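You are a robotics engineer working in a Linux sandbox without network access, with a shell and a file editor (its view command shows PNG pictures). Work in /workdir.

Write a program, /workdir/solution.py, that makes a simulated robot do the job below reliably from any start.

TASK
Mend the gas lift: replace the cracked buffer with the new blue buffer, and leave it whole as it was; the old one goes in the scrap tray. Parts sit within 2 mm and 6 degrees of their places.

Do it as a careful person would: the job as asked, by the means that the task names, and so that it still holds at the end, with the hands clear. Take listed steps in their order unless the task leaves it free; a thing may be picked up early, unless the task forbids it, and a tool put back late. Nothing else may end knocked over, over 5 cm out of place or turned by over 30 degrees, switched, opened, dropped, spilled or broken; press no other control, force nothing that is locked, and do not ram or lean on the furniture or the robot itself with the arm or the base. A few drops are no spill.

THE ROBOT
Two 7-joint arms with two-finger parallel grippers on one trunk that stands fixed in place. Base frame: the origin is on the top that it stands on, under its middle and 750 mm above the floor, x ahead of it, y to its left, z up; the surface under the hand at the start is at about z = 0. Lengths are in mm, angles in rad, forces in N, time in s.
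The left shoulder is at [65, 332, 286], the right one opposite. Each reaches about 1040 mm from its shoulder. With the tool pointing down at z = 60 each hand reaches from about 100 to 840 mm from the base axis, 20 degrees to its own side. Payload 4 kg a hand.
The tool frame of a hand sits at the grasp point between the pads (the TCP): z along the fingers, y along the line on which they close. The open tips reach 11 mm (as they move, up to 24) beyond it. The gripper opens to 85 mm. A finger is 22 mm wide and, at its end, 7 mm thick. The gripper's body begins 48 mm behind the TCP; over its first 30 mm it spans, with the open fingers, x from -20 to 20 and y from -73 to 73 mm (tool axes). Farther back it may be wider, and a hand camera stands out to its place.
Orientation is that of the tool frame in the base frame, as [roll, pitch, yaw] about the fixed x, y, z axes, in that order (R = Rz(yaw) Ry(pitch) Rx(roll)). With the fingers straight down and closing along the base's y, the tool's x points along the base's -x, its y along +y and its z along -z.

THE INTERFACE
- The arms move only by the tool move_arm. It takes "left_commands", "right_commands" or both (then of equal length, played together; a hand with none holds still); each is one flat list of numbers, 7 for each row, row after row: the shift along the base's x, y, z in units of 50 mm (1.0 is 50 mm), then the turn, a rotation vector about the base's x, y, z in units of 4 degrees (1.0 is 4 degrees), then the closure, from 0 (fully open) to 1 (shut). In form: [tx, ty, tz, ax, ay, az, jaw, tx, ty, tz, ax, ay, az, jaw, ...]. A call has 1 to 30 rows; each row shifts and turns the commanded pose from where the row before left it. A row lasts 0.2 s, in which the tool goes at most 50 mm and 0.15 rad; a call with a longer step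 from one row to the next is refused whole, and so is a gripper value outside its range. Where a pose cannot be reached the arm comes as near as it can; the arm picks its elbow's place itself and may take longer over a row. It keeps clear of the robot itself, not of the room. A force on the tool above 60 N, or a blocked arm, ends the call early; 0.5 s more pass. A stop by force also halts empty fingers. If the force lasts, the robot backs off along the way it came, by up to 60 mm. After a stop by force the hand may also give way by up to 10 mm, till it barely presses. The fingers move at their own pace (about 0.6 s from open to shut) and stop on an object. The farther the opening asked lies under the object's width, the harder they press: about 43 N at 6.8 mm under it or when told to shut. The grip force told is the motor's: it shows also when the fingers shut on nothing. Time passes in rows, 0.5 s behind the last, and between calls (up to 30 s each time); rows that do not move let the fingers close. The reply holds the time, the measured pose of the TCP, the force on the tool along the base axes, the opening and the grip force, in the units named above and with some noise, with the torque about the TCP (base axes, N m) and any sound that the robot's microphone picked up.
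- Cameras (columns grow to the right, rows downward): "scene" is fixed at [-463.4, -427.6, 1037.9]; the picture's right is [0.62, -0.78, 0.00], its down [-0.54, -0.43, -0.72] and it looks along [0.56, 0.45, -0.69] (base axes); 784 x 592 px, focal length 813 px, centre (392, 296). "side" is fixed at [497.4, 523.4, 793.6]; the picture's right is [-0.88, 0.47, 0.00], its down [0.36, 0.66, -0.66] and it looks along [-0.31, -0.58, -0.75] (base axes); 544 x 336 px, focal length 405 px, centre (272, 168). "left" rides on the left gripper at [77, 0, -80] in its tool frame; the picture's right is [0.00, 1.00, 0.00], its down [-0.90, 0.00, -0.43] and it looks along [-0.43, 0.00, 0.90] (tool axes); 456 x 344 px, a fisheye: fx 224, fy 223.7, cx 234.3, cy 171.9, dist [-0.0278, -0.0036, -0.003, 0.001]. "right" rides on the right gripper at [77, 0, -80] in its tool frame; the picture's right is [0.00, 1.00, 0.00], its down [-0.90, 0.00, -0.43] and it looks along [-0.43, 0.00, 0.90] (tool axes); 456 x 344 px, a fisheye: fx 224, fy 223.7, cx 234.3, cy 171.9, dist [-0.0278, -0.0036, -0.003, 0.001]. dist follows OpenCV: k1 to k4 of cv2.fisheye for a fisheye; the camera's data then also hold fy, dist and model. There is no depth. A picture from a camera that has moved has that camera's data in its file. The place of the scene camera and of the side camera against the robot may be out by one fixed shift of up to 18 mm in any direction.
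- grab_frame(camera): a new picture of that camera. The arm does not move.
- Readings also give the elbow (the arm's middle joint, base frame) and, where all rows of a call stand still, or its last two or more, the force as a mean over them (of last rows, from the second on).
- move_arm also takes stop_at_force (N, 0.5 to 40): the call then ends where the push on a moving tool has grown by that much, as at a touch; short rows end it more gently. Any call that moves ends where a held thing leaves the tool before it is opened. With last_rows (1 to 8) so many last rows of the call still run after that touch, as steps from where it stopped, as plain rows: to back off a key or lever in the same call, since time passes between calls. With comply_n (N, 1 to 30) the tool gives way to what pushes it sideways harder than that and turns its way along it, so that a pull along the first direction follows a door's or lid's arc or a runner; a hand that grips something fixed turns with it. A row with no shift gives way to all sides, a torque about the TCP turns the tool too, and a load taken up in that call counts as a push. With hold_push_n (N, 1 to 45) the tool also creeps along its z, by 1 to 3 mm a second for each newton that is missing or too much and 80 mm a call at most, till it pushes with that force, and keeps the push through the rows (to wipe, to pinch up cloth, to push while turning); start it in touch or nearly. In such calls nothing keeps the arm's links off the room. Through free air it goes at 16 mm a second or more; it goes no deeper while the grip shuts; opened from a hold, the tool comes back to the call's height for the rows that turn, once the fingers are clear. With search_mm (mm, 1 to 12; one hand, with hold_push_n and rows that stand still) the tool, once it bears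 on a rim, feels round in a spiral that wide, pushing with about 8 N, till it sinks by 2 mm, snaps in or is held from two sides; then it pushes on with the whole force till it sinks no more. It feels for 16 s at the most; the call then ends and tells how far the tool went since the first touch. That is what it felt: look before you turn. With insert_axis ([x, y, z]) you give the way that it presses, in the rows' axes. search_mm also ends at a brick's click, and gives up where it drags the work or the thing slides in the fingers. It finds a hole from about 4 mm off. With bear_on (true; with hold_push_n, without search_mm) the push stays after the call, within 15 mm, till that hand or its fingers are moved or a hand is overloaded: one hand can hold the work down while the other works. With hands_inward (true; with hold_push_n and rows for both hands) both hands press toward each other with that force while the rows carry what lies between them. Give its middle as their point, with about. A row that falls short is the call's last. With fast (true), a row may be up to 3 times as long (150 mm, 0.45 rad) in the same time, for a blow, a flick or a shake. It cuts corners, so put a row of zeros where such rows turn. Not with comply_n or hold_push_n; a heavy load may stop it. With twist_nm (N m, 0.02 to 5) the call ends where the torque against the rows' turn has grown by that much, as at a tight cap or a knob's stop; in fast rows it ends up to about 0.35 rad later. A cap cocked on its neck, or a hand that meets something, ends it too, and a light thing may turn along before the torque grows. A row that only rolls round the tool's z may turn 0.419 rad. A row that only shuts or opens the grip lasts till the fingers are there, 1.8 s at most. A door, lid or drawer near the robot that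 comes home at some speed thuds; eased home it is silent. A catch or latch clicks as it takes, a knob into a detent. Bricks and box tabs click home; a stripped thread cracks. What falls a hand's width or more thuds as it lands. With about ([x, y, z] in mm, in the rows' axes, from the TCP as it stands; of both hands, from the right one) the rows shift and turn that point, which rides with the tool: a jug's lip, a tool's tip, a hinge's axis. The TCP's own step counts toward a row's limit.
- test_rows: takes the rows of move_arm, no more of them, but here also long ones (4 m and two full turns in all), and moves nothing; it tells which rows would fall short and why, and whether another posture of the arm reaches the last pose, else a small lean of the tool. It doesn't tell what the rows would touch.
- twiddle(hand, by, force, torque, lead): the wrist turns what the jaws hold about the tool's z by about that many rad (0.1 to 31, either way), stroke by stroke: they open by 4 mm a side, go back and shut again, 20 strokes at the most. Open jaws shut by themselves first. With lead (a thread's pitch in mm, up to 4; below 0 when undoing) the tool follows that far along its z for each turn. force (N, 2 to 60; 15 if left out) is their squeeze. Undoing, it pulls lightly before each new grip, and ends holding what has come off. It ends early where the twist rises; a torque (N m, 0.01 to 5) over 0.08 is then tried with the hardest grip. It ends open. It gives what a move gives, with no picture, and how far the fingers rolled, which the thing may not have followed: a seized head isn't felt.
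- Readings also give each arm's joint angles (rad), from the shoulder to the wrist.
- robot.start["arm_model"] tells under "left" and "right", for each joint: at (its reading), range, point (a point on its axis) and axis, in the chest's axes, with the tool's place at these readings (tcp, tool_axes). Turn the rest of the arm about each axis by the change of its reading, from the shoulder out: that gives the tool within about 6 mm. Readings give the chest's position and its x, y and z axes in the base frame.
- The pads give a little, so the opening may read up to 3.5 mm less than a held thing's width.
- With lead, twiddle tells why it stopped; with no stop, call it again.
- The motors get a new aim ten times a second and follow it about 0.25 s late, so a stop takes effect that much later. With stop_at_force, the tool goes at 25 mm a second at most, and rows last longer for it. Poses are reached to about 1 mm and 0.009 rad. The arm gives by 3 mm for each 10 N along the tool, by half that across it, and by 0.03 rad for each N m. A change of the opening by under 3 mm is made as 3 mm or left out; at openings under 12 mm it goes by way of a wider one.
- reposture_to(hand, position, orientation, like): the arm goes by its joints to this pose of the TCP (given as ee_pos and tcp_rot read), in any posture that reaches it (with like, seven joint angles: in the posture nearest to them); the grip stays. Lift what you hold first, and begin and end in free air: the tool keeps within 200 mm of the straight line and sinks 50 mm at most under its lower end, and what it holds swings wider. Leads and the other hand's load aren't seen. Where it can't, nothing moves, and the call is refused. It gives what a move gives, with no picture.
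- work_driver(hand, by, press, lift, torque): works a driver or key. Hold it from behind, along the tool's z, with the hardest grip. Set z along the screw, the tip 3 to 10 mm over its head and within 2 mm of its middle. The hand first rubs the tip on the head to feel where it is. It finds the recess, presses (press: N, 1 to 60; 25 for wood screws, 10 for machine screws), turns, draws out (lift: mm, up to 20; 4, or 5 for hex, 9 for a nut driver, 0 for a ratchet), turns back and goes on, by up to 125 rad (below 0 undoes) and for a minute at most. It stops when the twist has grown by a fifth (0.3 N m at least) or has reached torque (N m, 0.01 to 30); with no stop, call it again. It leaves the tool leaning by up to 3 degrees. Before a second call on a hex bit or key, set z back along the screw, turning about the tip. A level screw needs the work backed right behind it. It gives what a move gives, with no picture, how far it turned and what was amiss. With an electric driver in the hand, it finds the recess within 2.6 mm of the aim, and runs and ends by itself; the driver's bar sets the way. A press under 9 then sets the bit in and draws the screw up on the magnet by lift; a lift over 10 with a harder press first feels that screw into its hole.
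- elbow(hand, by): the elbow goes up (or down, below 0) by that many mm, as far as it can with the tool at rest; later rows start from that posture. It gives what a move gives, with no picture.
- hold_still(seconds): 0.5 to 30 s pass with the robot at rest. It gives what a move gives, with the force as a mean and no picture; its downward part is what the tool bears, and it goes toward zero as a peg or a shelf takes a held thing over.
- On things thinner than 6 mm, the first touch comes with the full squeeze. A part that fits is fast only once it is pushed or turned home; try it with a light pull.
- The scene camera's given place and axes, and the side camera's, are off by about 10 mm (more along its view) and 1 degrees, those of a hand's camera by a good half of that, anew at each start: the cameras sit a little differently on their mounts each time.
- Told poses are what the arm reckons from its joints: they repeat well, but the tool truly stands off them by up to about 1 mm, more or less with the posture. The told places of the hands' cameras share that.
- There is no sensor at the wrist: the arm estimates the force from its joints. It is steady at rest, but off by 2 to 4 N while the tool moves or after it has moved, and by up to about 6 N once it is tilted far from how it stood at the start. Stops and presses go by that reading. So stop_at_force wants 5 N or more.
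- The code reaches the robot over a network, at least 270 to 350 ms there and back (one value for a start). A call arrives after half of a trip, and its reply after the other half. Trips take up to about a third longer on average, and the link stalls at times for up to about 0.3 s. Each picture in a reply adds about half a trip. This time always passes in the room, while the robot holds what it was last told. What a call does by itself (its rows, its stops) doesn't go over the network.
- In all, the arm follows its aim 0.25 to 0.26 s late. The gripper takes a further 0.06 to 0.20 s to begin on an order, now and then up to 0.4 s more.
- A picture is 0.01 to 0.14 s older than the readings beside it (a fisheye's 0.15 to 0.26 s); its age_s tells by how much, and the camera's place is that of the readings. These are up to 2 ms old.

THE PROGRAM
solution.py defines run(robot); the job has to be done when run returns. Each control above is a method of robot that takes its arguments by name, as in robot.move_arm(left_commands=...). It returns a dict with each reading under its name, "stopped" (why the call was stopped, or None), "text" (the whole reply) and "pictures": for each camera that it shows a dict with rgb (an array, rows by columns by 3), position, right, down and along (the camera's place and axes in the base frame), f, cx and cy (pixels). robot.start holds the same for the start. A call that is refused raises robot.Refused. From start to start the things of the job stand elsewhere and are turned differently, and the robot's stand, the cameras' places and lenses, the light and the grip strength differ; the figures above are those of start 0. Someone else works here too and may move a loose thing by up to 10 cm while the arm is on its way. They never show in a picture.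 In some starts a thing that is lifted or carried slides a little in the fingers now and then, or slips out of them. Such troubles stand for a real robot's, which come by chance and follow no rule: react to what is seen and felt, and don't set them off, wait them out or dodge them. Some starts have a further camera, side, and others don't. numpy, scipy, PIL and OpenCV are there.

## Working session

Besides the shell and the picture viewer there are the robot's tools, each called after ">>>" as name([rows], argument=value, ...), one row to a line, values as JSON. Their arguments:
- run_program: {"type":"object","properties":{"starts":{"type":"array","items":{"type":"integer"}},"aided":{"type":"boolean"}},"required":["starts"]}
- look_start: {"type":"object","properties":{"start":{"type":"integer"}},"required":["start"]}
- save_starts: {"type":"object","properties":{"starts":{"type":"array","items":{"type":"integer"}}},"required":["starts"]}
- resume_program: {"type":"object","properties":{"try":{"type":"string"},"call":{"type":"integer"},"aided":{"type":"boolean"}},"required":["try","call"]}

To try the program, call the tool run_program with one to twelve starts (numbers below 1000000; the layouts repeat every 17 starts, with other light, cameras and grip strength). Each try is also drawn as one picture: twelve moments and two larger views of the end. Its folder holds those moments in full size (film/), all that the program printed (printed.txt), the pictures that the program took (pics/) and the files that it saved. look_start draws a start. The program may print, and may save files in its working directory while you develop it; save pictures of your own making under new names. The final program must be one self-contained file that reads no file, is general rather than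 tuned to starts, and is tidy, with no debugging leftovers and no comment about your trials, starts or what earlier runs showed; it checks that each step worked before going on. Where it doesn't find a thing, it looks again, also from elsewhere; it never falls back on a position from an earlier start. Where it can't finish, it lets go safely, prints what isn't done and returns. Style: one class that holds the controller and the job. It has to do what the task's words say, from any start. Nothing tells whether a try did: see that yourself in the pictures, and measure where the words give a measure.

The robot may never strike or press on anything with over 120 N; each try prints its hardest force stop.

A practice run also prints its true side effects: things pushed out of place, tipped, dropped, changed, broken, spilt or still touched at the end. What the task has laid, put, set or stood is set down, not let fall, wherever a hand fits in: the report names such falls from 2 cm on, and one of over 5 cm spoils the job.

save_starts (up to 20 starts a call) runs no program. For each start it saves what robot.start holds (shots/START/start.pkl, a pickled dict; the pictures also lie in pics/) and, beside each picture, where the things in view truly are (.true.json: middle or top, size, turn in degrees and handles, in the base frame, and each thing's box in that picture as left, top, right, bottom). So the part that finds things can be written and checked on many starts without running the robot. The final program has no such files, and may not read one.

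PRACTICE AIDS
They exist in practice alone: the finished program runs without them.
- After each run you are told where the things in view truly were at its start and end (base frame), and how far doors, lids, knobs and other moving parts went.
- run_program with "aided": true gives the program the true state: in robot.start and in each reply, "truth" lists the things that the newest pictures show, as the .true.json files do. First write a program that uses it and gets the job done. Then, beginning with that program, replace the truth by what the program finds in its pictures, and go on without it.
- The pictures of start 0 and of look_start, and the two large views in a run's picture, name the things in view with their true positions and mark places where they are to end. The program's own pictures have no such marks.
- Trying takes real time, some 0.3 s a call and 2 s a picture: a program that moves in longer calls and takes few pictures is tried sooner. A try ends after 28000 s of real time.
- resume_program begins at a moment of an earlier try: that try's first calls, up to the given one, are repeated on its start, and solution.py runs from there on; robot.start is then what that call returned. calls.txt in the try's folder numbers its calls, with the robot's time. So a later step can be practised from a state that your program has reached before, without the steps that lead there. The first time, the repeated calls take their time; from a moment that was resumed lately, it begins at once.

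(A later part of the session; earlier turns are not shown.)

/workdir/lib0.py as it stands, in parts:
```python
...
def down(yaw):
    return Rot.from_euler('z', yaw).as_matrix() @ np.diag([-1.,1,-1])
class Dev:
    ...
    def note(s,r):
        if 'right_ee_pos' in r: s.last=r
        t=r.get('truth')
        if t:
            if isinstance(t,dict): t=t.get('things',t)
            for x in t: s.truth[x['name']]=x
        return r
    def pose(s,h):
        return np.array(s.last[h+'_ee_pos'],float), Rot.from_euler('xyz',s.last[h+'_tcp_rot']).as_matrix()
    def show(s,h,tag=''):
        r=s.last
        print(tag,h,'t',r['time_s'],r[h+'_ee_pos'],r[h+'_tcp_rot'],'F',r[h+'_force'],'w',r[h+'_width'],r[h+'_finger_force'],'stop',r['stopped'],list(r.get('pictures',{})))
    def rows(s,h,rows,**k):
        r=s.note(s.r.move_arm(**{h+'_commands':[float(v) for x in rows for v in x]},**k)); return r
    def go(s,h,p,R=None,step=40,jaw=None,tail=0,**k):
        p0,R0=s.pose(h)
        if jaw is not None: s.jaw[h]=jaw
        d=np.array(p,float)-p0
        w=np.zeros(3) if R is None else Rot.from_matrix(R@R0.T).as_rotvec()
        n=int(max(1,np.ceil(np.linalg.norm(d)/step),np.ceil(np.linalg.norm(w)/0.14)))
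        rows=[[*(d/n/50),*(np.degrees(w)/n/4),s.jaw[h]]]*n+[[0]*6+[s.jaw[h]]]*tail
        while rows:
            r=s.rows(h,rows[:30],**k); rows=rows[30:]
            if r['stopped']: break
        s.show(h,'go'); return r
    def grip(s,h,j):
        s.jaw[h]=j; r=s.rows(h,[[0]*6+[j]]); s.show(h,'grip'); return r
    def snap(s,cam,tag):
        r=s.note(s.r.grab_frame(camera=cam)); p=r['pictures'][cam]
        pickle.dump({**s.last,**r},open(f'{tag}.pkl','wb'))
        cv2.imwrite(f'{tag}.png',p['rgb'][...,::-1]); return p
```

View /workdir/v/a.png

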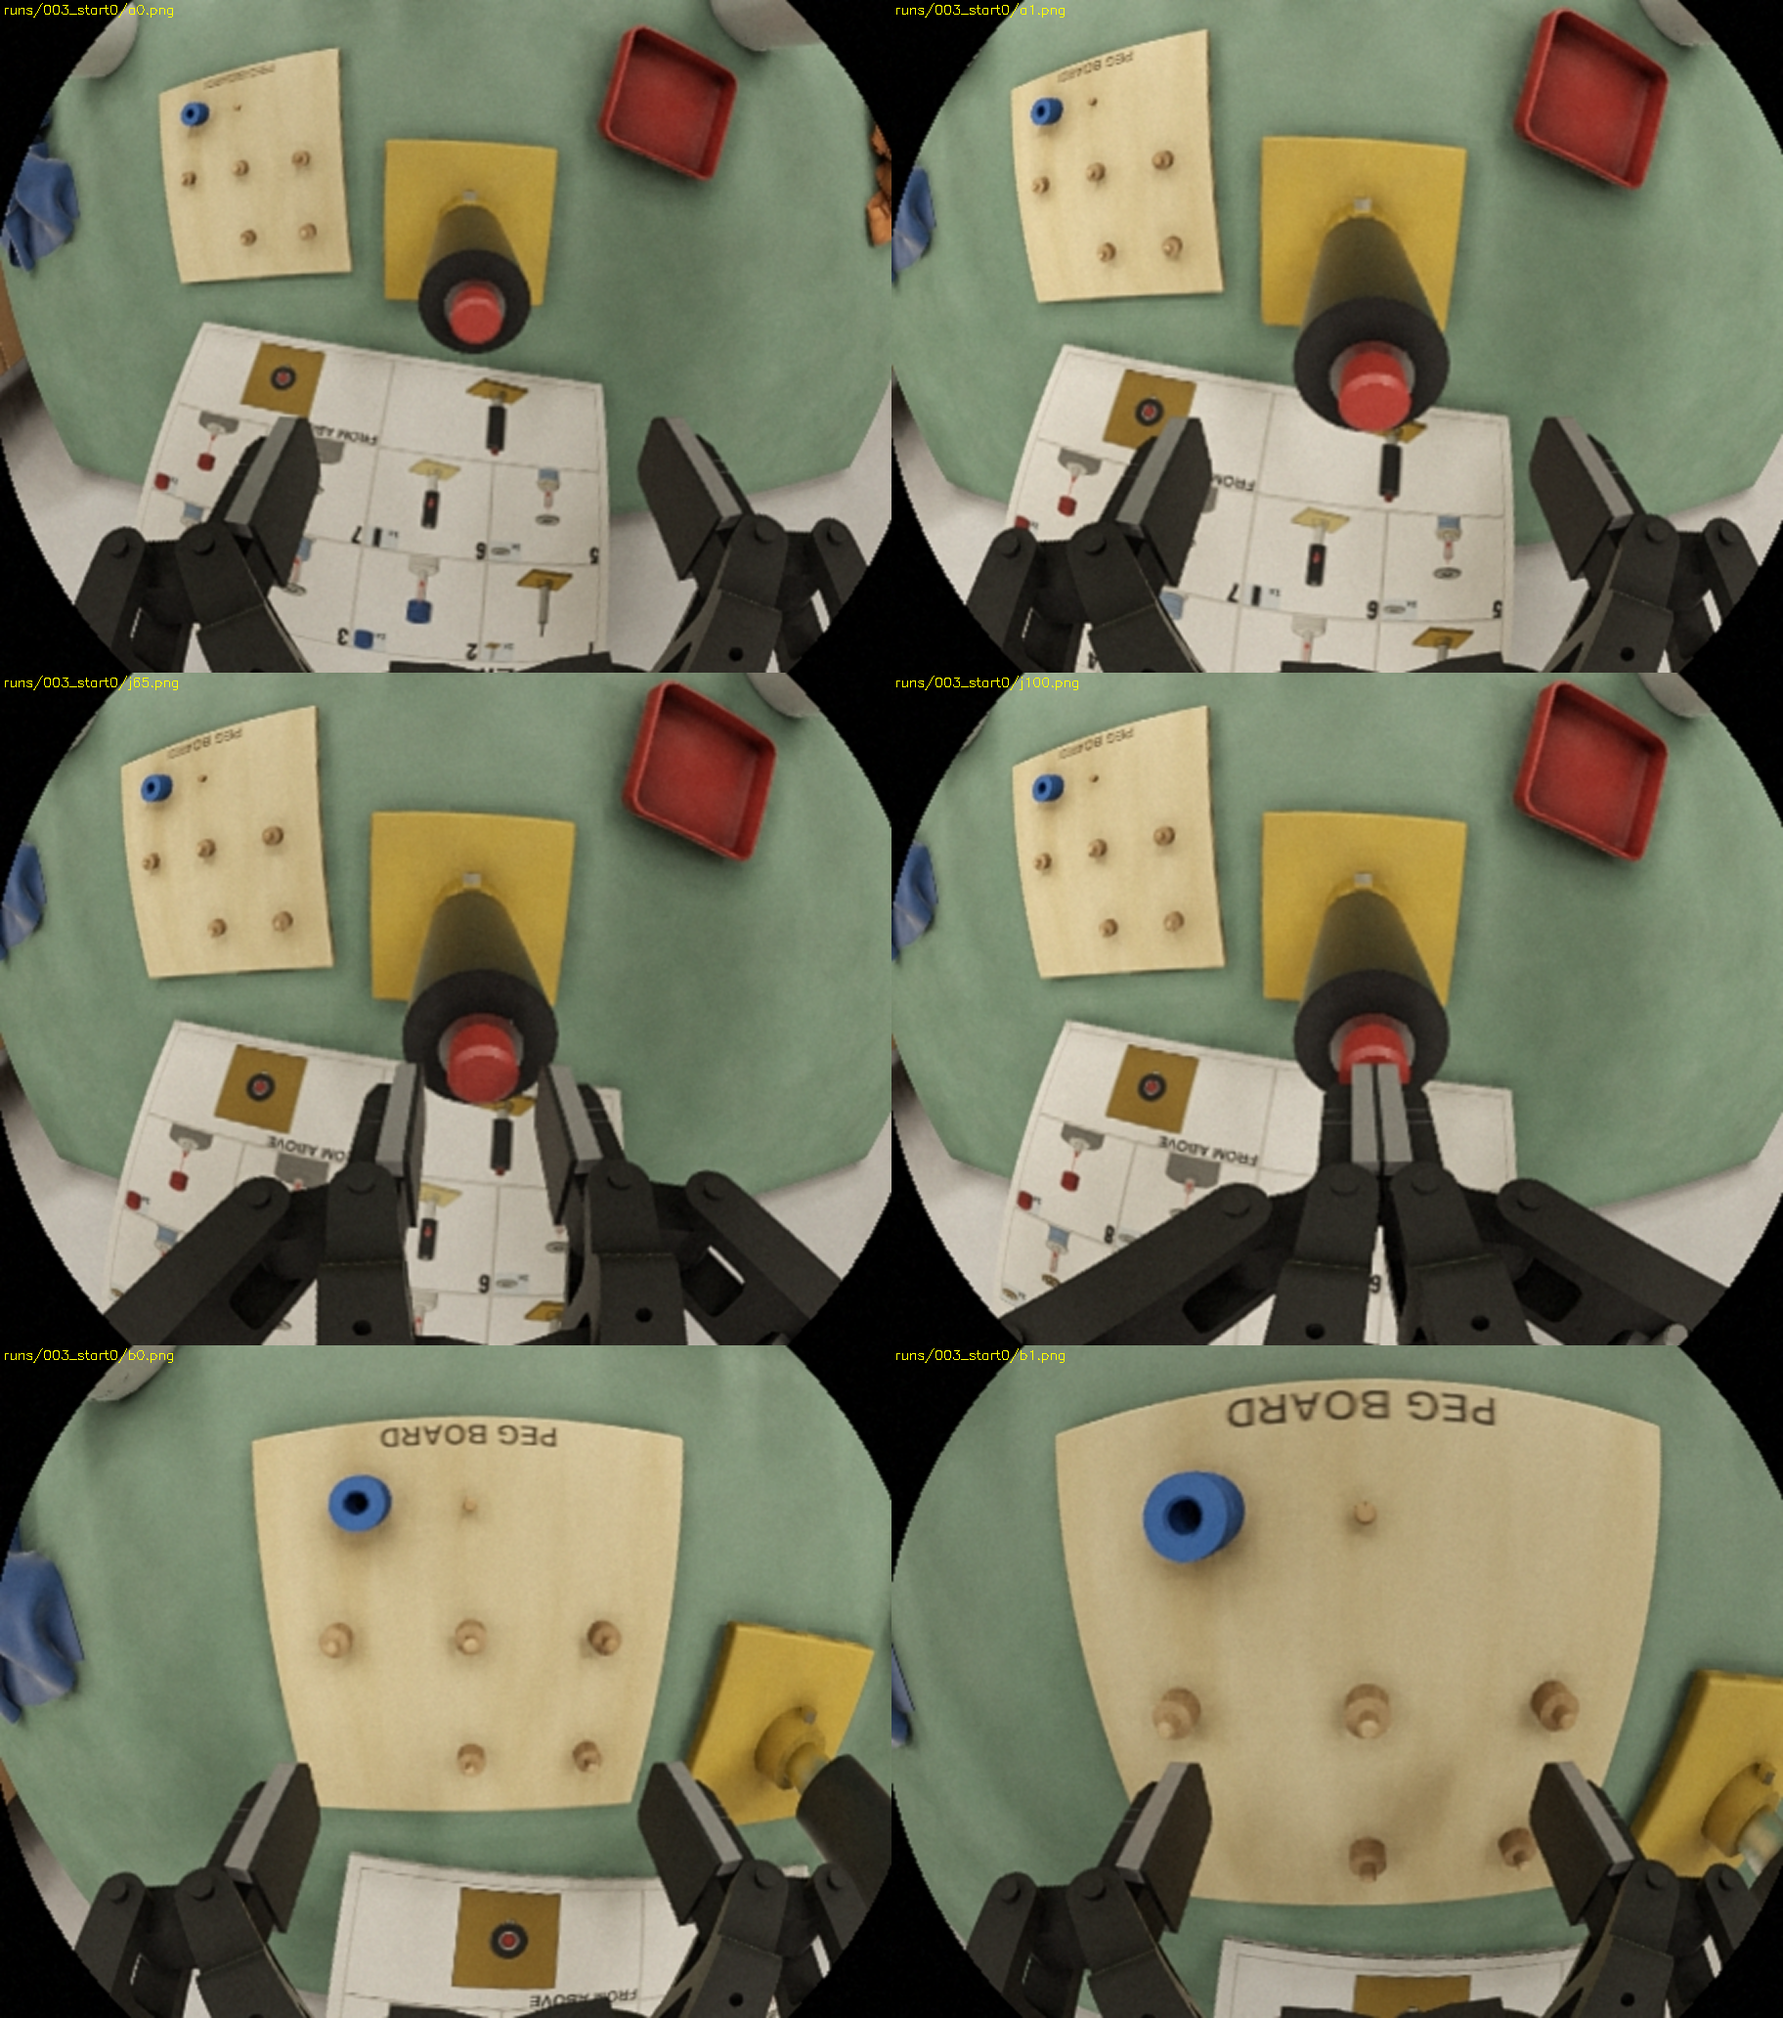

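View /workdir/runs/003_start0/film.png

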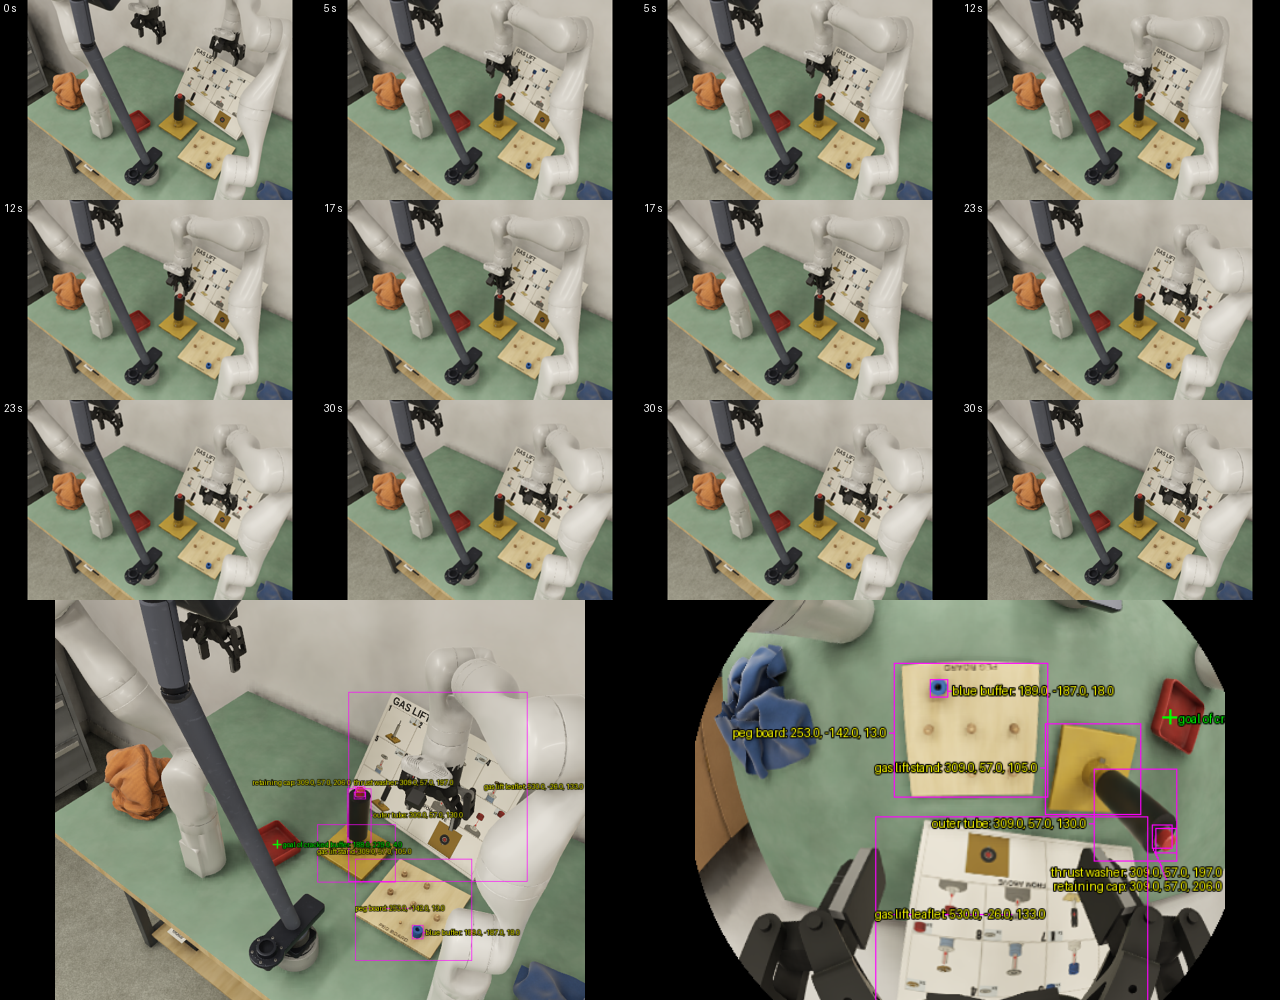

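```bash
cd /workdir; cat > e2.py <<'E'
def run(robot):
    d=Dev(robot); h='right'
    c=np.array(d.truth['retaining cap']['centre'])
    r=d.go(h,[c[0],c[1]-100,370],down(0))
    r=d.go('left',[250,400,444])
    d.go(h,[c[0],c[1],260],down(0))
    def st(v,w=(0,0,0),n=1,tail=0):
        p0,R0=d.pose(h)
        d.rows(h,[[*(np.array(v)/50/n),*(np.degrees(w)/4/n),0]]*n+[[0]*7]*tail)
        p1,R1=d.pose(h)
        print('cmd',v,w,n,tail,'got',p1-p0,Rot.from_matrix(R1@R0.T).as_rotvec()*1000,'pos',p1,Rot.from_matrix(R1@down(0).T).as_rotvec()*1000,d.last[h+'_force'])
    for i in range(3): st([0,0,0])
    for i in range(5): st([0.2,0,0])
    for i in range(5): st([-0.2,0,0])
    for i in range(4): st([0,0.5,0])
    for i in range(4): st([0,-0.5,0])
    for i in range(3): st([0,0,-1])
    for i in range(3):
        st([0,0,-10]); st([0,0,10])
    for i in range(3):
        st([0,0,-10],n=5); st([0,0,10],n=5)
    for i in range(2):
        st([0,0,-10],n=5,tail=5); st([0,0,10],n=5,tail=5)
    for i in range(3): st([0,0,0],(0.003,0,0))
    for i in range(3): st([0,0,0],(-0.003,0,0))
    for i in range(2):
        st([30,0,0],n=3);st([-30,0,0],n=3)
E
cat lib0.py e2.py > solution.py
```

```text
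(no output)
```

>>> run_program(starts=[0], aided=true)

```text
start 0: the program ran to its end; ended at 71 s after 53 calls; force stops 0; side effects: none; picture: runs/004_start0/film.png
truly, at the start (base frame, mm): gas lift stand middle [309.0, 57.0, 105.0], turned -92.0 degrees; blue buffer middle [189.0, -187.0, 18.0], turned 158.0 degrees; outer tube middle [309.0, 57.0, 130.0], turned -92.0 degrees; thrust washer middle [309.0, 57.0, 197.0], turned -92.0 degrees; retaining cap middle [309.0, 57.0, 206.0], turned -92.0 degrees; scrap top [188.0, 229.0, 4.0], turned -104.0 degrees; gas lift leaflet middle [530.0, -26.0, 133.0], turned -100.0 degrees; peg board middle [253.0, -142.0, 13.0], turned -89.0 degrees
truly, at the end (base frame, mm): gas lift stand middle [309.0, 57.0, 105.0], turned -92.0 degrees; blue buffer middle [189.0, -187.0, 18.0], turned 158.0 degrees; outer tube middle [309.0, 57.0, 130.0], turned -92.0 degrees; thrust washer middle [309.0, 57.0, 197.0], turned -92.0 degrees; retaining cap middle [309.0, 57.0, 206.0], turned -92.0 degrees; scrap top [188.0, 229.0, 4.0], turned -104.0 degrees; gas lift leaflet middle [530.0, -26.0, 133.0], turned -100.0 degrees; peg board middle [253.0, -142.0, 13.0], turned -89.0 degrees; scrap tray middle [188.0, 229.0, 15.0], turned -104.0 degrees
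 0.] pos [309.2  56.8 247.1] [-1.59  2.   -1.59] [1.4, 0.2, 2.0]
cmd [0, 0, 10] (0, 0, 0) 5 0 got [-0.2  0.2 10.2] [0. 0. 0.] pos [309.   57.  257.3] [-1.59  2.   -1.59] [3.2, -0.1, -2.5]
cmd [0, 0, -10] (0, 0, 0) 5 0 got [ -0.1  -0.3 -11. ] [0. 0. 0.] pos [308.9  56.7 246.3] [-1.59  2.   -1.59] [1.0, -0.2, -1.0]
cmd [0, 0, 10] (0, 0, 0) 5 0 got [ 0.1  0.2 10.6] [ 1. -0. -0.] pos [309.   56.9 256.9] [-0.59  2.   -1.59] [2.1, -1.7, -3.3]
cmd [0, 0, -10] (0, 0, 0) 5 0 got [ -0.1  -0.4 -10.3] [-1.  0.  0.] pos [308.9  56.5 246.6] [-1.59  2.   -1.59] [0.8, -1.9, 1.4]
cmd [0, 0, 10] (0, 0, 0) 5 0 got [-0.1  0.2 10.6] [0. 0. 0.] pos [308.8  56.7 257.2] [-1.59  2.   -1.59] [0.6, -1.4, -1.4]
cmd [0, 0, -10] (0, 0, 0) 5 5 got [ 0.3  0.7 -9.6] [ 1. -0. -0.] pos [309.1  57.4 247.6] [-0.59  2.   -1.59] [0.8, -0.5, -1.1]
cmd [0, 0, 10] (0, 0, 0) 5 5 got [ 0.3 -0.6  9.3] [-1.  0.  0.] pos [309.4  56.8 256.9] [-1.59  2.   -1.59] [0.1, 1.6, -1.1]
cmd [0, 0, -10] (0, 0, 0) 5 5 got [-0.1  0.3 -9.8] [0. 0. 0.] pos [309.3  57.1 247.1] [-1.59  2.   -1.59] [1.2, -0.6, 2.5]
cmd [0, 0, 10] (0, 0, 0) 5 5 got [-0.2 -0.1  9.5] [0. 0. 0.] pos [309.1  57.  256.6] [-1.59  2.   -1.59] [1.5, -0.5, -1.5]
cmd [0, 0, 0] (0.003, 0, 0) 1 0 got [0.1 0.2 0.2] [ 6.17 -7.01  0.01] pos [309.2  57.2 256.8] [ 4.59 -5.   -1.58] [3.1, -1.4, -1.8]
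cmd [0, 0, 0] (0.003, 0, 0) 1 0 got [-0.1 -0.2 -0.2] [0. 0. 0.] pos [309.1  57.  256.6] [ 4.59 -5.   -1.58] [3.0, -1.4, -1.7]
cmd [0, 0, 0] (0.003, 0, 0) 1 0 got [ 0.1 -0.1 -0.1] [ 7.01  4.99 -0.98] pos [309.2  56.9 256.5] [11.59 -0.02 -2.59] [2.7, -1.0, -0.6]
cmd [0, 0, 0] (-0.003, 0, 0) 1 0 got [-0.1  0.   0.1] [0. 0. 0.] pos [309.1  56.9 256.6] [11.59 -0.02 -2.59] [2.6, -1.1, -0.7]
cmd [0, 0, 0] (-0.003, 0, 0) 1 0 got [0.  0.  0.1] [-6.01 -4.99  0.98] pos [309.1  56.9 256.7] [ 5.59 -5.   -1.58] [2.1, 0.3, -1.0]
cmd [0, 0, 0] (-0.003, 0, 0) 1 0 got [ 0.2 -0.1  0. ] [0. 0. 0.] pos [309.3  56.8 256.7] [ 5.59 -5.   -1.58] [2.0, 0.3, -0.9]
cmd [30, 0, 0] (0, 0, 0) 3 0 got [30.4 -0.2  0.6] [-0.  0. -2.] pos [339.7  56.6 257.3] [ 5.58 -5.01 -3.58] [-0.1, 0.0, -2.0]
cmd [-30, 0, 0] (0, 0, 0) 3 0 got [-30.3   0.3  -0.1] [-1.01 -2.    1.99] pos [309.4  56.9 257.2] [ 4.59 -7.   -1.58] [1.9, -0.3, -2.3]
cmd [30, 0, 0] (0, 0, 0) 3 0 got [30.   0.1 -0.3] [ 1.01  3.   -1.99] pos [339.4  57.  256.9] [ 5.59 -4.01 -3.58] [-1.0, -1.0, -0.2]
cmd [-30, 0, 0] (0, 0, 0) 3 0 got [-30.   -0.2   0.1] [-0.01 -3.    2.  ] pos [309.4  56.8 257. ] [ 5.59 -7.   -1.57] [3.3, -0.1, -1.2]
```

```bash
cd /workdir; cat $(ls -d runs/* | tail -1)/printed.txt | cut -c1-170
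```

```text
go right t 1.5 [307.7, -42.7, 370.2] [3.142, 0.004, 3.138] F [3.1, 0.1, -2.4] w 85.2 0.2 stop None []
go left t 3.5 [249.8, 401.2, 444.0] [-3.137, 0.002, -3.142] F [1.4, -2.0, 0.0] w 85.2 0.0 stop None []
go right t 5.3 [308.6, 56.8, 259.6] [-3.14, -0.002, 3.14] F [2.4, -1.9, -0.9] w 85.2 0.1 stop None []
cmd [0, 0, 0] (0, 0, 0) 1 0 got [ 0.2 -0.4  0.5] [ 1. -0. -0.] pos [308.8  56.4 260.1] [-0.59  2.   -1.59] [2.4, -1.9, -0.8]
cmd [0, 0, 0] (0, 0, 0) 1 0 got [ 0.   0.  -0.2] [-1.  0.  0.] pos [308.8  56.4 259.9] [-1.59  2.   -1.59] [2.4, -1.8, -0.9]
cmd [0, 0, 0] (0, 0, 0) 1 0 got [0.  0.  0.1] [0. 0. 0.] pos [308.8  56.4 260. ] [-1.59  2.   -1.59] [2.4, -1.9, -0.9]
cmd [0.2, 0, 0] (0, 0, 0) 1 0 got [0.9 0.6 0. ] [0. 0. 0.] pos [309.7  57.  260. ] [-1.59  2.   -1.59] [1.8, -0.5, -0.5]
cmd [0.2, 0, 0] (0, 0, 0) 1 0 got [0.  0.  0.1] [0. 0. 0.] pos [309.7  57.  260.1] [-1.59  2.   -1.59] [1.9, -0.6, -0.5]
cmd [0.2, 0, 0] (0, 0, 0) 1 0 got [ 0.   0.  -0.1] [0. 0. 0.] pos [309.7  57.  260. ] [-1.59  2.   -1.59] [2.0, -0.6, -0.6]
cmd [0.2, 0, 0] (0, 0, 0) 1 0 got [0. 0. 0.] [0. 0. 0.] pos [309.7  57.  260. ] [-1.59  2.   -1.59] [1.8, -0.7, -0.5]
cmd [0.2, 0, 0] (0, 0, 0) 1 0 got [0. 0. 0.] [0. 0. 0.] pos [309.7  57.  260. ] [-1.59  2.   -1.59] [1.7, -0.6, -0.5]
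cmd [-0.2, 0, 0] (0, 0, 0) 1 0 got [0. 0. 0.] [0. 0. 0.] pos [309.7  57.  260. ] [-1.59  2.   -1.59] [1.9, -0.7, -0.5]
cmd [-0.2, 0, 0] (0, 0, 0) 1 0 got [0. 0. 0.] [0. 0. 0.] pos [309.7  57.  260. ] [-1.59  2.   -1.59] [1.9, -0.7, -0.6]
cmd [-0.2, 0, 0] (0, 0, 0) 1 0 got [0. 0. 0.] [0. 0. 0.] pos [309.7  57.  260. ] [-1.59  2.   -1.59] [1.8, -0.6, -0.6]
cmd [-0.2, 0, 0] (0, 0, 0) 1 0 got [0. 0. 0.] [0. 0. 0.] pos [309.7  57.  260. ] [-1.59  2.   -1.59] [1.8, -0.5, -0.6]
cmd [-0.2, 0, 0] (0, 0, 0) 1 0 got [0. 0. 0.] [0. 0. 0.] pos [309.7  57.  260. ] [-1.59  2.   -1.59] [1.8, -0.6, -0.5]
cmd [0, 0.5, 0] (0, 0, 0) 1 0 got [0. 0. 0.] [0. 0. 0.] pos [309.7  57.  260. ] [-1.59  2.   -1.59] [2.0, -0.6, -0.5]
cmd [0, 0.5, 0] (0, 0, 0) 1 0 got [-0.7  0.5  0. ] [0. 0. 0.] pos [309.   57.5 260. ] [-1.59  2.   -1.59] [0.6, -2.0, -1.3]
cmd [0, 0.5, 0] (0, 0, 0) 1 0 got [ 0.  -0.1  0. ] [0. 0. 0.] pos [309.   57.4 260. ] [-1.59  2.   -1.59] [0.6, -1.9, -1.2]
cmd [0, 0.5, 0] (0, 0, 0) 1 0 got [0.3 1.9 0.1] [0. 0. 0.] pos [309.3  59.3 260.1] [-1.59  2.   -1.59] [2.7, -3.1, -0.7]
cmd [0, -0.5, 0] (0, 0, 0) 1 0 got [ 0.7 -1.1 -0.3] [0. 0. 0.] pos [310.   58.2 259.8] [-1.59  2.   -1.59] [1.8, -1.2, -0.2]
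cmd [0, -0.5, 0] (0, 0, 0) 1 0 got [-0.9 -0.5  0.2] [ 1. -0. -0.] pos [309.1  57.7 260. ] [-0.59  2.   -1.59] [2.8, -1.4, -1.0]
cmd [0, -0.5, 0] (0, 0, 0) 1 0 got [ 0.   0.  -0.1] [-1.  0.  0.] pos [309.1  57.7 259.9] [-1.59  2.   -1.59] [2.6, -1.5, -1.1]
cmd [0, -0.5, 0] (0, 0, 0) 1 0 got [ 0.7 -0.8  0.1] [0. 0. 0.] pos [309.8  56.9 260. ] [-1.59  2.   -1.59] [3.3, -1.4, -1.1]
cmd [0, 0, -1] (0, 0, 0) 1 0 got [-0.2  0.1 -1.1] [0. 0. 0.] pos [309.6  57.  258.9] [-1.59  2.   -1.59] [2.7, -1.3, -1.5]
cmd [0, 0, -1] (0, 0, 0) 1 0 got [ 0.  -0.2 -1. ] [0. 0. 0.] pos [309.6  56.8 257.9] [-1.59  2.   -1.59] [1.5, -2.1, 0.7]
cmd [0, 0, -1] (0, 0, 0) 1 0 got [ 0.1  0.1 -1.2] [0. 0. 0.] pos [309.7  56.9 256.7] [-1.59  2.   -1.59] [2.2, -1.9, 0.0]
cmd [0, 0, -10] (0, 0, 0) 1 0 got [-0.8 -0.5 -9.7] [0. 0. 0.] pos [308.9  56.4 247. ] [-1.59  2.   -1.59] [1.9, -1.4, 0.6]
cmd [0, 0, 10] (0, 0, 0) 1 0 got [ 0.3  0.1 10.6] [ 1. -2. -0.] pos [309.2  56.5 257.6] [-0.59  0.   -1.59] [1.8, -1.7, -3.1]
cmd [0, 0, -10] (0, 0, 0) 1 0 got [ -0.1   0.5 -10.8] [-1.  2.  0.] pos [309.1  57.  246.8] [-1.59  2.   -1.59] [1.4, -0.2, 0.7]
cmd [0, 0, 10] (0, 0, 0) 1 0 got [ 0.  -0.3 10.4] [ 1. -2. -0.] pos [309.1  56.7 257.2] [-0.59  0.   -1.59] [3.6, -1.2, -2.1]
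cmd [0, 0, -10] (0, 0, 0) 1 0 got [ -0.1   0.2 -10.2] [-1.  2.  0.] pos [309.   56.9 247. ] [-1.59  2.   -1.59] [1.4, -2.1, -0.2]
cmd [0, 0, 10] (0, 0, 0) 1 0 got [ 0.1 -0.4 10.1] [ 1. -0. -0.] pos [309.1  56.5 257.1] [-0.59  2.   -1.59] [1.2, -2.0, -1.4]
cmd [0, 0, -10] (0, 0, 0) 5 0 got [  0.1   0.3 -10. ] [-1.  0.  0.] pos [309.2  56.8 247.1] [-1.59  2.   -1.59] [1.4, 0.2, 2.0]
cmd [0, 0, 10] (0, 0, 0) 5 0 got [-0.2  0.2 10.2] [0. 0. 0.] pos [309.   57.  257.3] [-1.59  2.   -1.59] [3.2, -0.1, -2.5]
cmd [0, 0, -10] (0, 0, 0) 5 0 got [ -0.1  -0.3 -11. ] [0. 0. 0.] pos [308.9  56.7 246.3] [-1.59  2.   -1.59] [1.0, -0.2, -1.0]
cmd [0, 0, 10] (0, 0, 0) 5 0 got [ 0.1  0.2 10.6] [ 1. -0. -0.] pos [309.   56.9 256.9] [-0.59  2.   -1.59] [2.1, -1.7, -3.3]
cmd [0, 0, -10] (0, 0, 0) 5 0 got [ -0.1  -0.4 -10.3] [-1.  0.  0.] pos [308.9  56.5 246.6] [-1.59  2.   -1.59] [0.8, -1.9, 1.4]
cmd [0, 0, 10] (0, 0, 0) 5 0 got [-0.1  0.2 10.6] [0. 0. 0.] pos [308.8  56.7 257.2] [-1.59  2.   -1.59] [0.6, -1.4, -1.4]
cmd [0, 0, -10] (0, 0, 0) 5 5 got [ 0.3  0.7 -9.6] [ 1. -0. -0.] pos [309.1  57.4 247.6] [-0.59  2.   -1.59] [0.8, -0.5, -1.1]
cmd [0, 0, 10] (0, 0, 0) 5 5 got [ 0.3 -0.6  9.3] [-1.  0.  0.] pos [309.4  56.8 256.9] [-1.59  2.   -1.59] [0.1, 1.6, -1.1]
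cmd [0, 0, -10] (0, 0, 0) 5 5 got [-0.1  0.3 -9.8] [0. 0. 0.] pos [309.3  57.1 247.1] [-1.59  2.   -1.59] [1.2, -0.6, 2.5]
cmd [0, 0, 10] (0, 0, 0) 5 5 got [-0.2 -0.1  9.5] [0. 0. 0.] pos [309.1  57.  256.6] [-1.59  2.   -1.59] [1.5, -0.5, -1.5]
cmd [0, 0, 0] (0.003, 0, 0) 1 0 got [0.1 0.2 0.2] [ 6.17 -7.01  0.01] pos [309.2  57.2 256.8] [ 4.59 -5.   -1.58] [3.1, -1.4, -1.8]
cmd [0, 0, 0] (0.003, 0, 0) 1 0 got [-0.1 -0.2 -0.2] [0. 0. 0.] pos [309.1  57.  256.6] [ 4.59 -5.   -1.58] [3.0, -1.4, -1.7]
cmd [0, 0, 0] (0.003, 0, 0) 1 0 got [ 0.1 -0.1 -0.1] [ 7.01  4.99 -0.98] pos [309.2  56.9 256.5] [11.59 -0.02 -2.59] [2.7, -1.0, -0.6]
cmd [0, 0, 0] (-0.003, 0, 0) 1 0 got [-0.1  0.   0.1] [0. 0. 0.] pos [309.1  56.9 256.6] [11.59 -0.02 -2.59] [2.6, -1.1, -0.7]
cmd [0, 0, 0] (-0.003, 0, 0) 1 0 got [0.  0.  0.1] [-6.01 -4.99  0.98] pos [309.1  56.9 256.7] [ 5.59 -5.   -1.58] [2.1, 0.3, -1.0]
cmd [0, 0, 0] (-0.003, 0, 0) 1 0 got [ 0.2 -0.1  0. ] [0. 0. 0.] pos [309.3  56.8 256.7] [ 5.59 -5.   -1.58] [2.0, 0.3, -0.9]
cmd [30, 0, 0] (0, 0, 0) 3 0 got [30.4 -0.2  0.6] [-0.  0. -2.] pos [339.7  56.6 257.3] [ 5.58 -5.01 -3.58] [-0.1, 0.0, -2.0]
cmd [-30, 0, 0] (0, 0, 0) 3 0 got [-30.3   0.3  -0.1] [-1.01 -2.    1.99] pos [309.4  56.9 257.2] [ 4.59 -7.   -1.58] [1.9, -0.3, -2.3]
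cmd [30, 0, 0] (0, 0, 0) 3 0 got [30.   0.1 -0.3] [ 1.01  3.   -1.99] pos [339.4  57.  256.9] [ 5.59 -4.01 -3.58] [-1.0, -1.0, -0.2]
cmd [-30, 0, 0] (0, 0, 0) 3 0 got [-30.   -0.2   0.1] [-0.01 -3.    2.  ] pos [309.4  56.8 257. ] [ 5.59 -7.   -1.57] [3.3, -0.1, -1.2]
```

```bash
cd /workdir; python3 - <<'E'
s=open('lib0.py').read()
s=s.replace("s.n=0\n","s.n=0; s.cmd={}\n")
s=s.replace("        p0,R0=s.pose(h)\n        if jaw","        p0,R0=s.cmd.get(h) or s.pose(h)\n        if jaw")
s=s.replace("        s.show(h,'go'); return r","        s.cmd[h]=None if r['stopped'] else (np.array(p,float),R0 if R is None else R)\n        s.show(h,'go %s'%np.array(p)); return r")
s=s.replace("'stop',r['stopped'],list(r.get('pictures',{})))","'stop',r['stopped'],[l for l in r['text'].split('\\n') if not l.startswith(('left','right','chest','time_s'))])")
open('lib0.py','w').write(s)
E
cat > e3.py <<'E'
def run(robot):
    d=Dev(robot); h='right'
    c=np.array(d.truth['retaining cap']['centre'])
    r=d.go('left',[250,400,444])
    d.go(h,[330,-330,370],down(0))
    d.go(h,[330,-330,40],down(0))
    for w in (85,60,50,40,30,22,0):
        d.grip(h,1-w/85)
        d.go(h,[330,-330,30 if w<80 else 17])
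        d.go(h,[330,-330,5],step=1,stop_at_force=6)
        d.note(robot.hold_still(seconds=0.5)); d.show(h,'still')
        d.go(h,[330,-330,40])
    d.go(h,[330,-330,300]); d.grip(h,1-40/85)
    d.go(h,[c[0],c[1],300]); d.go(h,[c[0],c[1],225]); d.snap(h,'a0')
    d.grip(h,1); d.snap(h,'a1')
    for z in (227,229,231,233,235,238,241,245):
        d.go(h,[c[0],c[1],z],step=1)
        d.snap(h,'p%d'%z); print([(k,d.truth[k]['centre']) for k in ('retaining cap','gas lift stand')])
    d.go(h,[c[0],c[1],270]); d.snap(h,'a2')
E
cat lib0.py e3.py > solution.py
```

```text
(no output)
```

>>> run_program(starts=[0], aided=true)

```text
start 0: the program ran to its end; ended at 90 s after 63 calls; force stops 0; side effects: gl cap is still touched; picture: runs/005_start0/film.png
truly, at the start (base frame, mm): gas lift stand middle [309.0, 57.0, 105.0], turned -92.0 degrees; blue buffer middle [189.0, -187.0, 18.0], turned 158.0 degrees; outer tube middle [309.0, 57.0, 130.0], turned -92.0 degrees; thrust washer middle [309.0, 57.0, 197.0], turned -92.0 degrees; retaining cap middle [309.0, 57.0, 206.0], turned -92.0 degrees; scrap top [188.0, 229.0, 4.0], turned -104.0 degrees; gas lift leaflet middle [530.0, -26.0, 133.0], turned -100.0 degrees; peg board middle [253.0, -142.0, 13.0], turned -89.0 degrees
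truly, at the end (base frame, mm): gas lift stand middle [309.0, 57.0, 105.0], turned -92.0 degrees; blue buffer middle [189.0, -187.0, 18.0], turned 158.0 degrees; outer tube middle [309.0, 57.0, 130.0], turned -92.0 degrees; thrust washer middle [309.0, 57.0, 197.0], turned -92.0 degrees; retaining cap middle [309.0, 57.0, 249.0], turned -93.0 degrees; scrap top [188.0, 229.0, 4.0], turned -104.0 degrees; gas lift leaflet middle [530.0, -26.0, 133.0], turned -100.0 degrees; scrap tray middle [188.0, 229.0, 15.0], turned -104.0 degrees; peg board middle [253.0, -142.0, 13.0], turned -89.0 degrees
 3.138] F [0.8, 0.2, 0.9] w 0.0 32.6 stop None []
go [ 330 -330   40] right t 61.5 [329.8, -329.9, 40.2] [-3.138, 0.004, 3.138] F [2.1, -1.0, -2.3] w 0.0 32.3 stop None []
go [ 330 -330  300] right t 63.8 [330.0, -329.6, 299.5] [-3.14, 0.004, 3.14] F [1.7, -1.2, -1.6] w 0.0 32.4 stop None []
grip right t 65.2 [330.1, -329.6, 299.3] [-3.14, 0.002, 3.14] F [1.3, -2.2, -2.1] w 40.0 0.0 stop None []
go [309.  57. 300.] right t 68.8 [309.4, 56.7, 300.4] [-3.14, 0.002, 3.14] F [-0.5, -1.7, 0.0] w 40.0 0.0 stop None []
go [309.  57. 225.] right t 70.8 [309.3, 57.3, 224.7] [-3.14, 0.002, 3.14] F [3.1, 0.3, 0.6] w 40.0 0.0 stop None []
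grip right t 72.6 [309.4, 57.6, 225.4] [-3.14, 0.002, 3.14] F [2.3, 0.2, 0.2] w 19.9 42.7 stop None []
go [309.  57. 227.] right t 74.4 [309.4, 57.7, 225.4] [-3.14, 0.002, 3.14] F [2.7, 0.3, -4.0] w 19.9 42.9 stop None []
[('retaining cap', [309.0, 57.0, 206.0]), ('gas lift stand', [309.0, 57.0, 105.0])]
go [309.  57. 229.] right t 76.1 [309.4, 57.7, 225.4] [-3.14, 0.002, 3.14] F [3.1, 0.2, -10.3] w 19.9 42.6 stop None []
[('retaining cap', [309.0, 57.0, 206.0]), ('gas lift stand', [309.0, 57.0, 105.0])]
go [309.  57. 231.] right t 77.8 [309.4, 57.7, 225.5] [-3.14, 0.002, 3.14] F [3.2, 0.1, -16.8] w 19.9 42.5 stop None []
[('retaining cap', [309.0, 57.0, 206.0]), ('gas lift stand', [309.0, 57.0, 105.0])]
go [309.  57. 233.] right t 80.3 [309.2, 57.3, 232.2] [-3.141, 0.004, 3.14] F [2.9, 0.3, -0.8] w 19.9 42.8 stop None ['heard: pop']
[('retaining cap', [309.0, 57.0, 212.0]), ('gas lift stand', [309.0, 57.0, 105.0])]
go [309.  57. 235.] right t 82.3 [309.1, 57.4, 234.0] [-3.14, 0.0, 3.14] F [0.9, -0.4, -0.7] w 19.9 42.2 stop None []
[('retaining cap', [309.0, 57.0, 214.0]), ('gas lift stand', [309.0, 57.0, 105.0])]
go [309.  57. 238.] right t 84.2 [308.8, 57.4, 237.3] [-3.14, 0.002, 3.14] F [-0.2, -1.0, -0.4] w 19.9 42.7 stop None []
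[('retaining cap', [309.0, 57.0, 217.0]), ('gas lift stand', [309.0, 57.0, 105.0])]
go [309.  57. 241.] right t 86.1 [309.1, 57.0, 240.0] [-3.14, 0.002, 3.14] F [0.6, -2.6, -3.1] w 19.9 42.9 stop None []
[('retaining cap', [309.0, 57.0, 220.0]), ('gas lift stand', [309.0, 57.0, 105.0])]
go [309.  57. 245.] right t 88.2 [309.0, 57.0, 244.2] [-3.14, 0.002, 3.14] F [1.6, -1.9, -0.5] w 19.9 42.6 stop None []
[('retaining cap', [309.0, 57.0, 224.0]), ('gas lift stand', [309.0, 57.0, 105.0])]
go [309.  57. 270.] right t 89.7 [309.0, 57.1, 269.3] [-3.14, 0.002, 3.14] F [0.9, -0.7, -3.0] w 19.9 43.1 stop None []
```

```bash
cd /workdir; cat $(ls -d runs/* | tail -1)/printed.txt | cut -c1-330 | head -42
```

```text
go [250 400 444] left t 2.5 [250.5, 399.6, 444.0] [-3.14, 0.002, -3.142] F [1.1, -1.9, -0.4] w 85.2 0.2 stop None []
go [ 330 -330  370] right t 5.5 [329.7, -329.7, 369.8] [3.14, 0.0, 3.14] F [3.2, 1.6, -1.4] w 85.2 0.0 stop None []
go [ 330 -330   40] right t 9.3 [329.6, -328.9, 38.9] [-3.141, 0.0, 3.14] F [2.1, -0.4, 0.2] w 85.2 0.1 stop None []
grip right t 10.3 [330.0, -329.4, 39.3] [-3.14, 0.002, 3.14] F [1.7, -1.2, 0.5] w 85.2 0.2 stop None []
go [ 330 -330   17] right t 11.4 [330.3, -329.8, 16.1] [-3.141, 0.0, 3.138] F [2.0, -1.9, 0.9] w 85.2 0.1 stop None []
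go [ 330 -330    5] right t 13.9 [330.1, -329.3, 11.2] [-3.14, 0.0, 3.138] F [0.3, 0.0, 0.2] w 85.2 0.5 stop stopped in row 9 (right hand): the force on the tool changed by as much as was asked; the commanded pose now lies on the row's line, as far along as the tool got ["stopped in row 9 (right hand): the force on the tool chan
still right t 15.3 [330.5, -329.4, 11.2] [-3.14, 0.002, 3.138] F [0.8, -0.3, 0.0] w 85.2 0.1 stop None []
go [ 330 -330   40] right t 16.4 [329.3, -329.9, 40.4] [-3.138, 0.002, 3.14] F [2.2, -1.3, -2.7] w 85.2 0.1 stop None []
grip right t 17.6 [329.4, -330.0, 39.9] [-3.14, 0.002, 3.14] F [2.2, -1.3, -2.5] w 60.0 0.0 stop None []
go [ 330 -330   30] right t 18.6 [329.7, -330.2, 29.3] [-3.14, 0.0, 3.14] F [0.8, -0.2, -0.3] w 60.0 0.0 stop None []
go [ 330 -330    5] right t 22.1 [329.6, -330.5, 19.1] [-3.14, 0.0, 3.14] F [1.0, -1.0, 1.5] w 60.4 0.5 stop stopped in row 13 (right hand): the force on the tool changed by as much as was asked; the commanded pose now lies on the row's line, as far along as the tool got ["stopped in row 13 (right hand): the force on the tool ch
still right t 23.4 [329.7, -330.5, 19.1] [-3.14, 0.002, 3.14] F [1.0, -1.0, 1.3] w 60.4 0.4 stop None []
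go [ 330 -330   40] right t 24.5 [330.4, -330.1, 40.6] [-3.14, 0.002, 3.14] F [1.0, 0.3, -1.3] w 60.0 0.1 stop None []
grip right t 25.8 [330.2, -329.6, 40.1] [-3.14, 0.002, 3.138] F [1.3, -0.4, -0.9] w 49.9 0.1 stop None []
go [ 330 -330   30] right t 26.8 [329.4, -330.2, 29.5] [-3.14, 0.0, 3.14] F [0.3, 0.1, 0.0] w 49.9 0.1 stop None []
go [ 330 -330    5] right t 29.8 [329.9, -329.4, 21.1] [-3.14, 0.002, 3.138] F [3.4, 0.0, -0.7] w 49.9 0.0 stop stopped in row 10 (right hand): the force on the tool changed by as much as was asked; the commanded pose now lies on the row's line, as far along as the tool got ["stopped in row 10 (right hand): the force on the tool
still right t 31.1 [329.9, -329.4, 21.1] [-3.14, 0.002, 3.14] F [3.4, 0.2, -0.7] w 49.9 0.1 stop None []
go [ 330 -330   40] right t 32.2 [329.9, -330.1, 40.4] [-3.138, 0.004, 3.138] F [1.4, -0.9, -3.0] w 49.9 0.0 stop None []
grip right t 33.4 [329.9, -330.1, 40.0] [-3.14, 0.002, 3.138] F [1.1, -1.0, -3.0] w 40.0 0.0 stop None []
go [ 330 -330   30] right t 34.4 [330.1, -330.0, 29.9] [-3.14, 0.002, 3.14] F [0.9, -2.1, 0.9] w 40.0 0.0 stop None []
go [ 330 -330    5] right t 37.4 [329.9, -329.9, 22.7] [-3.14, 0.002, 3.138] F [0.6, -2.1, -0.7] w 40.0 0.1 stop stopped in row 10 (right hand): the force on the tool changed by as much as was asked; the commanded pose now lies on the row's line, as far along as the tool got ["stopped in row 10 (right hand): the force on the too
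still right t 38.7 [330.1, -329.9, 22.7] [-3.14, 0.002, 3.14] F [0.7, -1.8, -1.1] w 40.0 0.2 stop None []
go [ 330 -330   40] right t 39.7 [329.8, -330.3, 39.9] [-3.14, 0.004, 3.14] F [2.4, -0.3, -2.1] w 40.0 0.1 stop None []
grip right t 40.9 [329.8, -330.4, 39.8] [-3.14, 0.002, 3.138] F [1.8, -0.6, -1.8] w 30.0 0.0 stop None []
go [ 330 -330   30] right t 41.9 [330.0, -330.2, 30.1] [-3.14, 0.002, 3.14] F [0.8, -0.6, 0.6] w 30.0 0.0 stop None []
go [ 330 -330    5] right t 44.7 [330.0, -330.5, 23.7] [-3.14, 0.002, 3.138] F [2.2, -1.6, 1.3] w 30.0 0.0 stop stopped in row 10 (right hand): the force on the tool changed by as much as was asked; the commanded pose now lies on the row's line, as far along as the tool got ["stopped in row 10 (right hand): the force on the tool
still right t 46.1 [330.1, -330.5, 23.7] [-3.14, 0.002, 3.138] F [1.9, -1.6, 0.8] w 30.0 0.0 stop None []
go [ 330 -330   40] right t 47.1 [329.9, -330.3, 40.4] [-3.14, 0.004, 3.14] F [1.6, -0.6, -0.6] w 30.0 0.1 stop None []
grip right t 48.4 [329.8, -330.3, 40.1] [-3.14, 0.002, 3.138] F [1.5, -0.1, -0.5] w 22.1 0.0 stop None []
go [ 330 -330   30] right t 49.4 [330.0, -330.2, 30.0] [-3.14, 0.002, 3.14] F [3.6, -0.8, -0.4] w 22.1 0.0 stop None []
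go [ 330 -330    5] right t 51.9 [329.8, -329.9, 24.3] [-3.14, 0.002, 3.138] F [-1.7, 0.4, -0.2] w 22.1 0.1 stop stopped in row 8 (right hand): the force on the tool changed by as much as was asked; the commanded pose now lies on the row's line, as far along as the tool got ["stopped in row 8 (right hand): the force on the tool 
still right t 53.2 [330.0, -330.0, 24.3] [-3.14, 0.002, 3.138] F [-1.5, 0.4, -0.6] w 22.1 0.3 stop None []
go [ 330 -330   40] right t 54.3 [329.8, -329.7, 40.0] [-3.138, 0.004, 3.138] F [0.0, -0.4, 0.2] w 22.1 0.1 stop None []
grip right t 55.7 [329.6, -329.7, 40.1] [-3.14, 0.002, 3.138] F [0.3, -0.7, 0.1] w 0.0 32.5 stop None []
go [ 330 -330   30] right t 56.7 [329.8, -330.0, 29.4] [-3.14, 0.002, 3.138] F [0.3, 0.4, -0.8] w 0.0 33.0 stop None []
go [ 330 -330    5] right t 59.1 [329.5, -330.0, 24.1] [-3.14, 0.002, 3.138] F [1.0, 0.0, 1.3] w 0.0 32.0 stop stopped in row 8 (right hand): the force on the tool changed by as much as was asked; the commanded pose now lies on the row's line, as far along as the tool got ["stopped in row 8 (right hand): the force on the tool ch
still right t 60.5 [329.5, -330.0, 24.1] [-3.14, 0.002, 3.138] F [0.8, 0.2, 0.9] w 0.0 32.6 stop None []
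go [ 330 -330   40] right t 61.5 [329.8, -329.9, 40.2] [-3.138, 0.004, 3.138] F [2.1, -1.0, -2.3] w 0.0 32.3 stop None []
go [ 330 -330  300] right t 63.8 [330.0, -329.6, 299.5] [-3.14, 0.004, 3.14] F [1.7, -1.2, -1.6] w 0.0 32.4 stop None []
grip right t 65.2 [330.1, -329.6, 299.3] [-3.14, 0.002, 3.14] F [1.3, -2.2, -2.1] w 40.0 0.0 stop None []
go [309.  57. 300.] right t 68.8 [309.4, 56.7, 300.4] [-3.14, 0.002, 3.14] F [-0.5, -1.7, 0.0] w 40.0 0.0 stop None []
go [309.  57. 225.] right t 70.8 [309.3, 57.3, 224.7] [-3.14, 0.002, 3.14] F [3.1, 0.3, 0.6] w 40.0 0.0 stop None []
```

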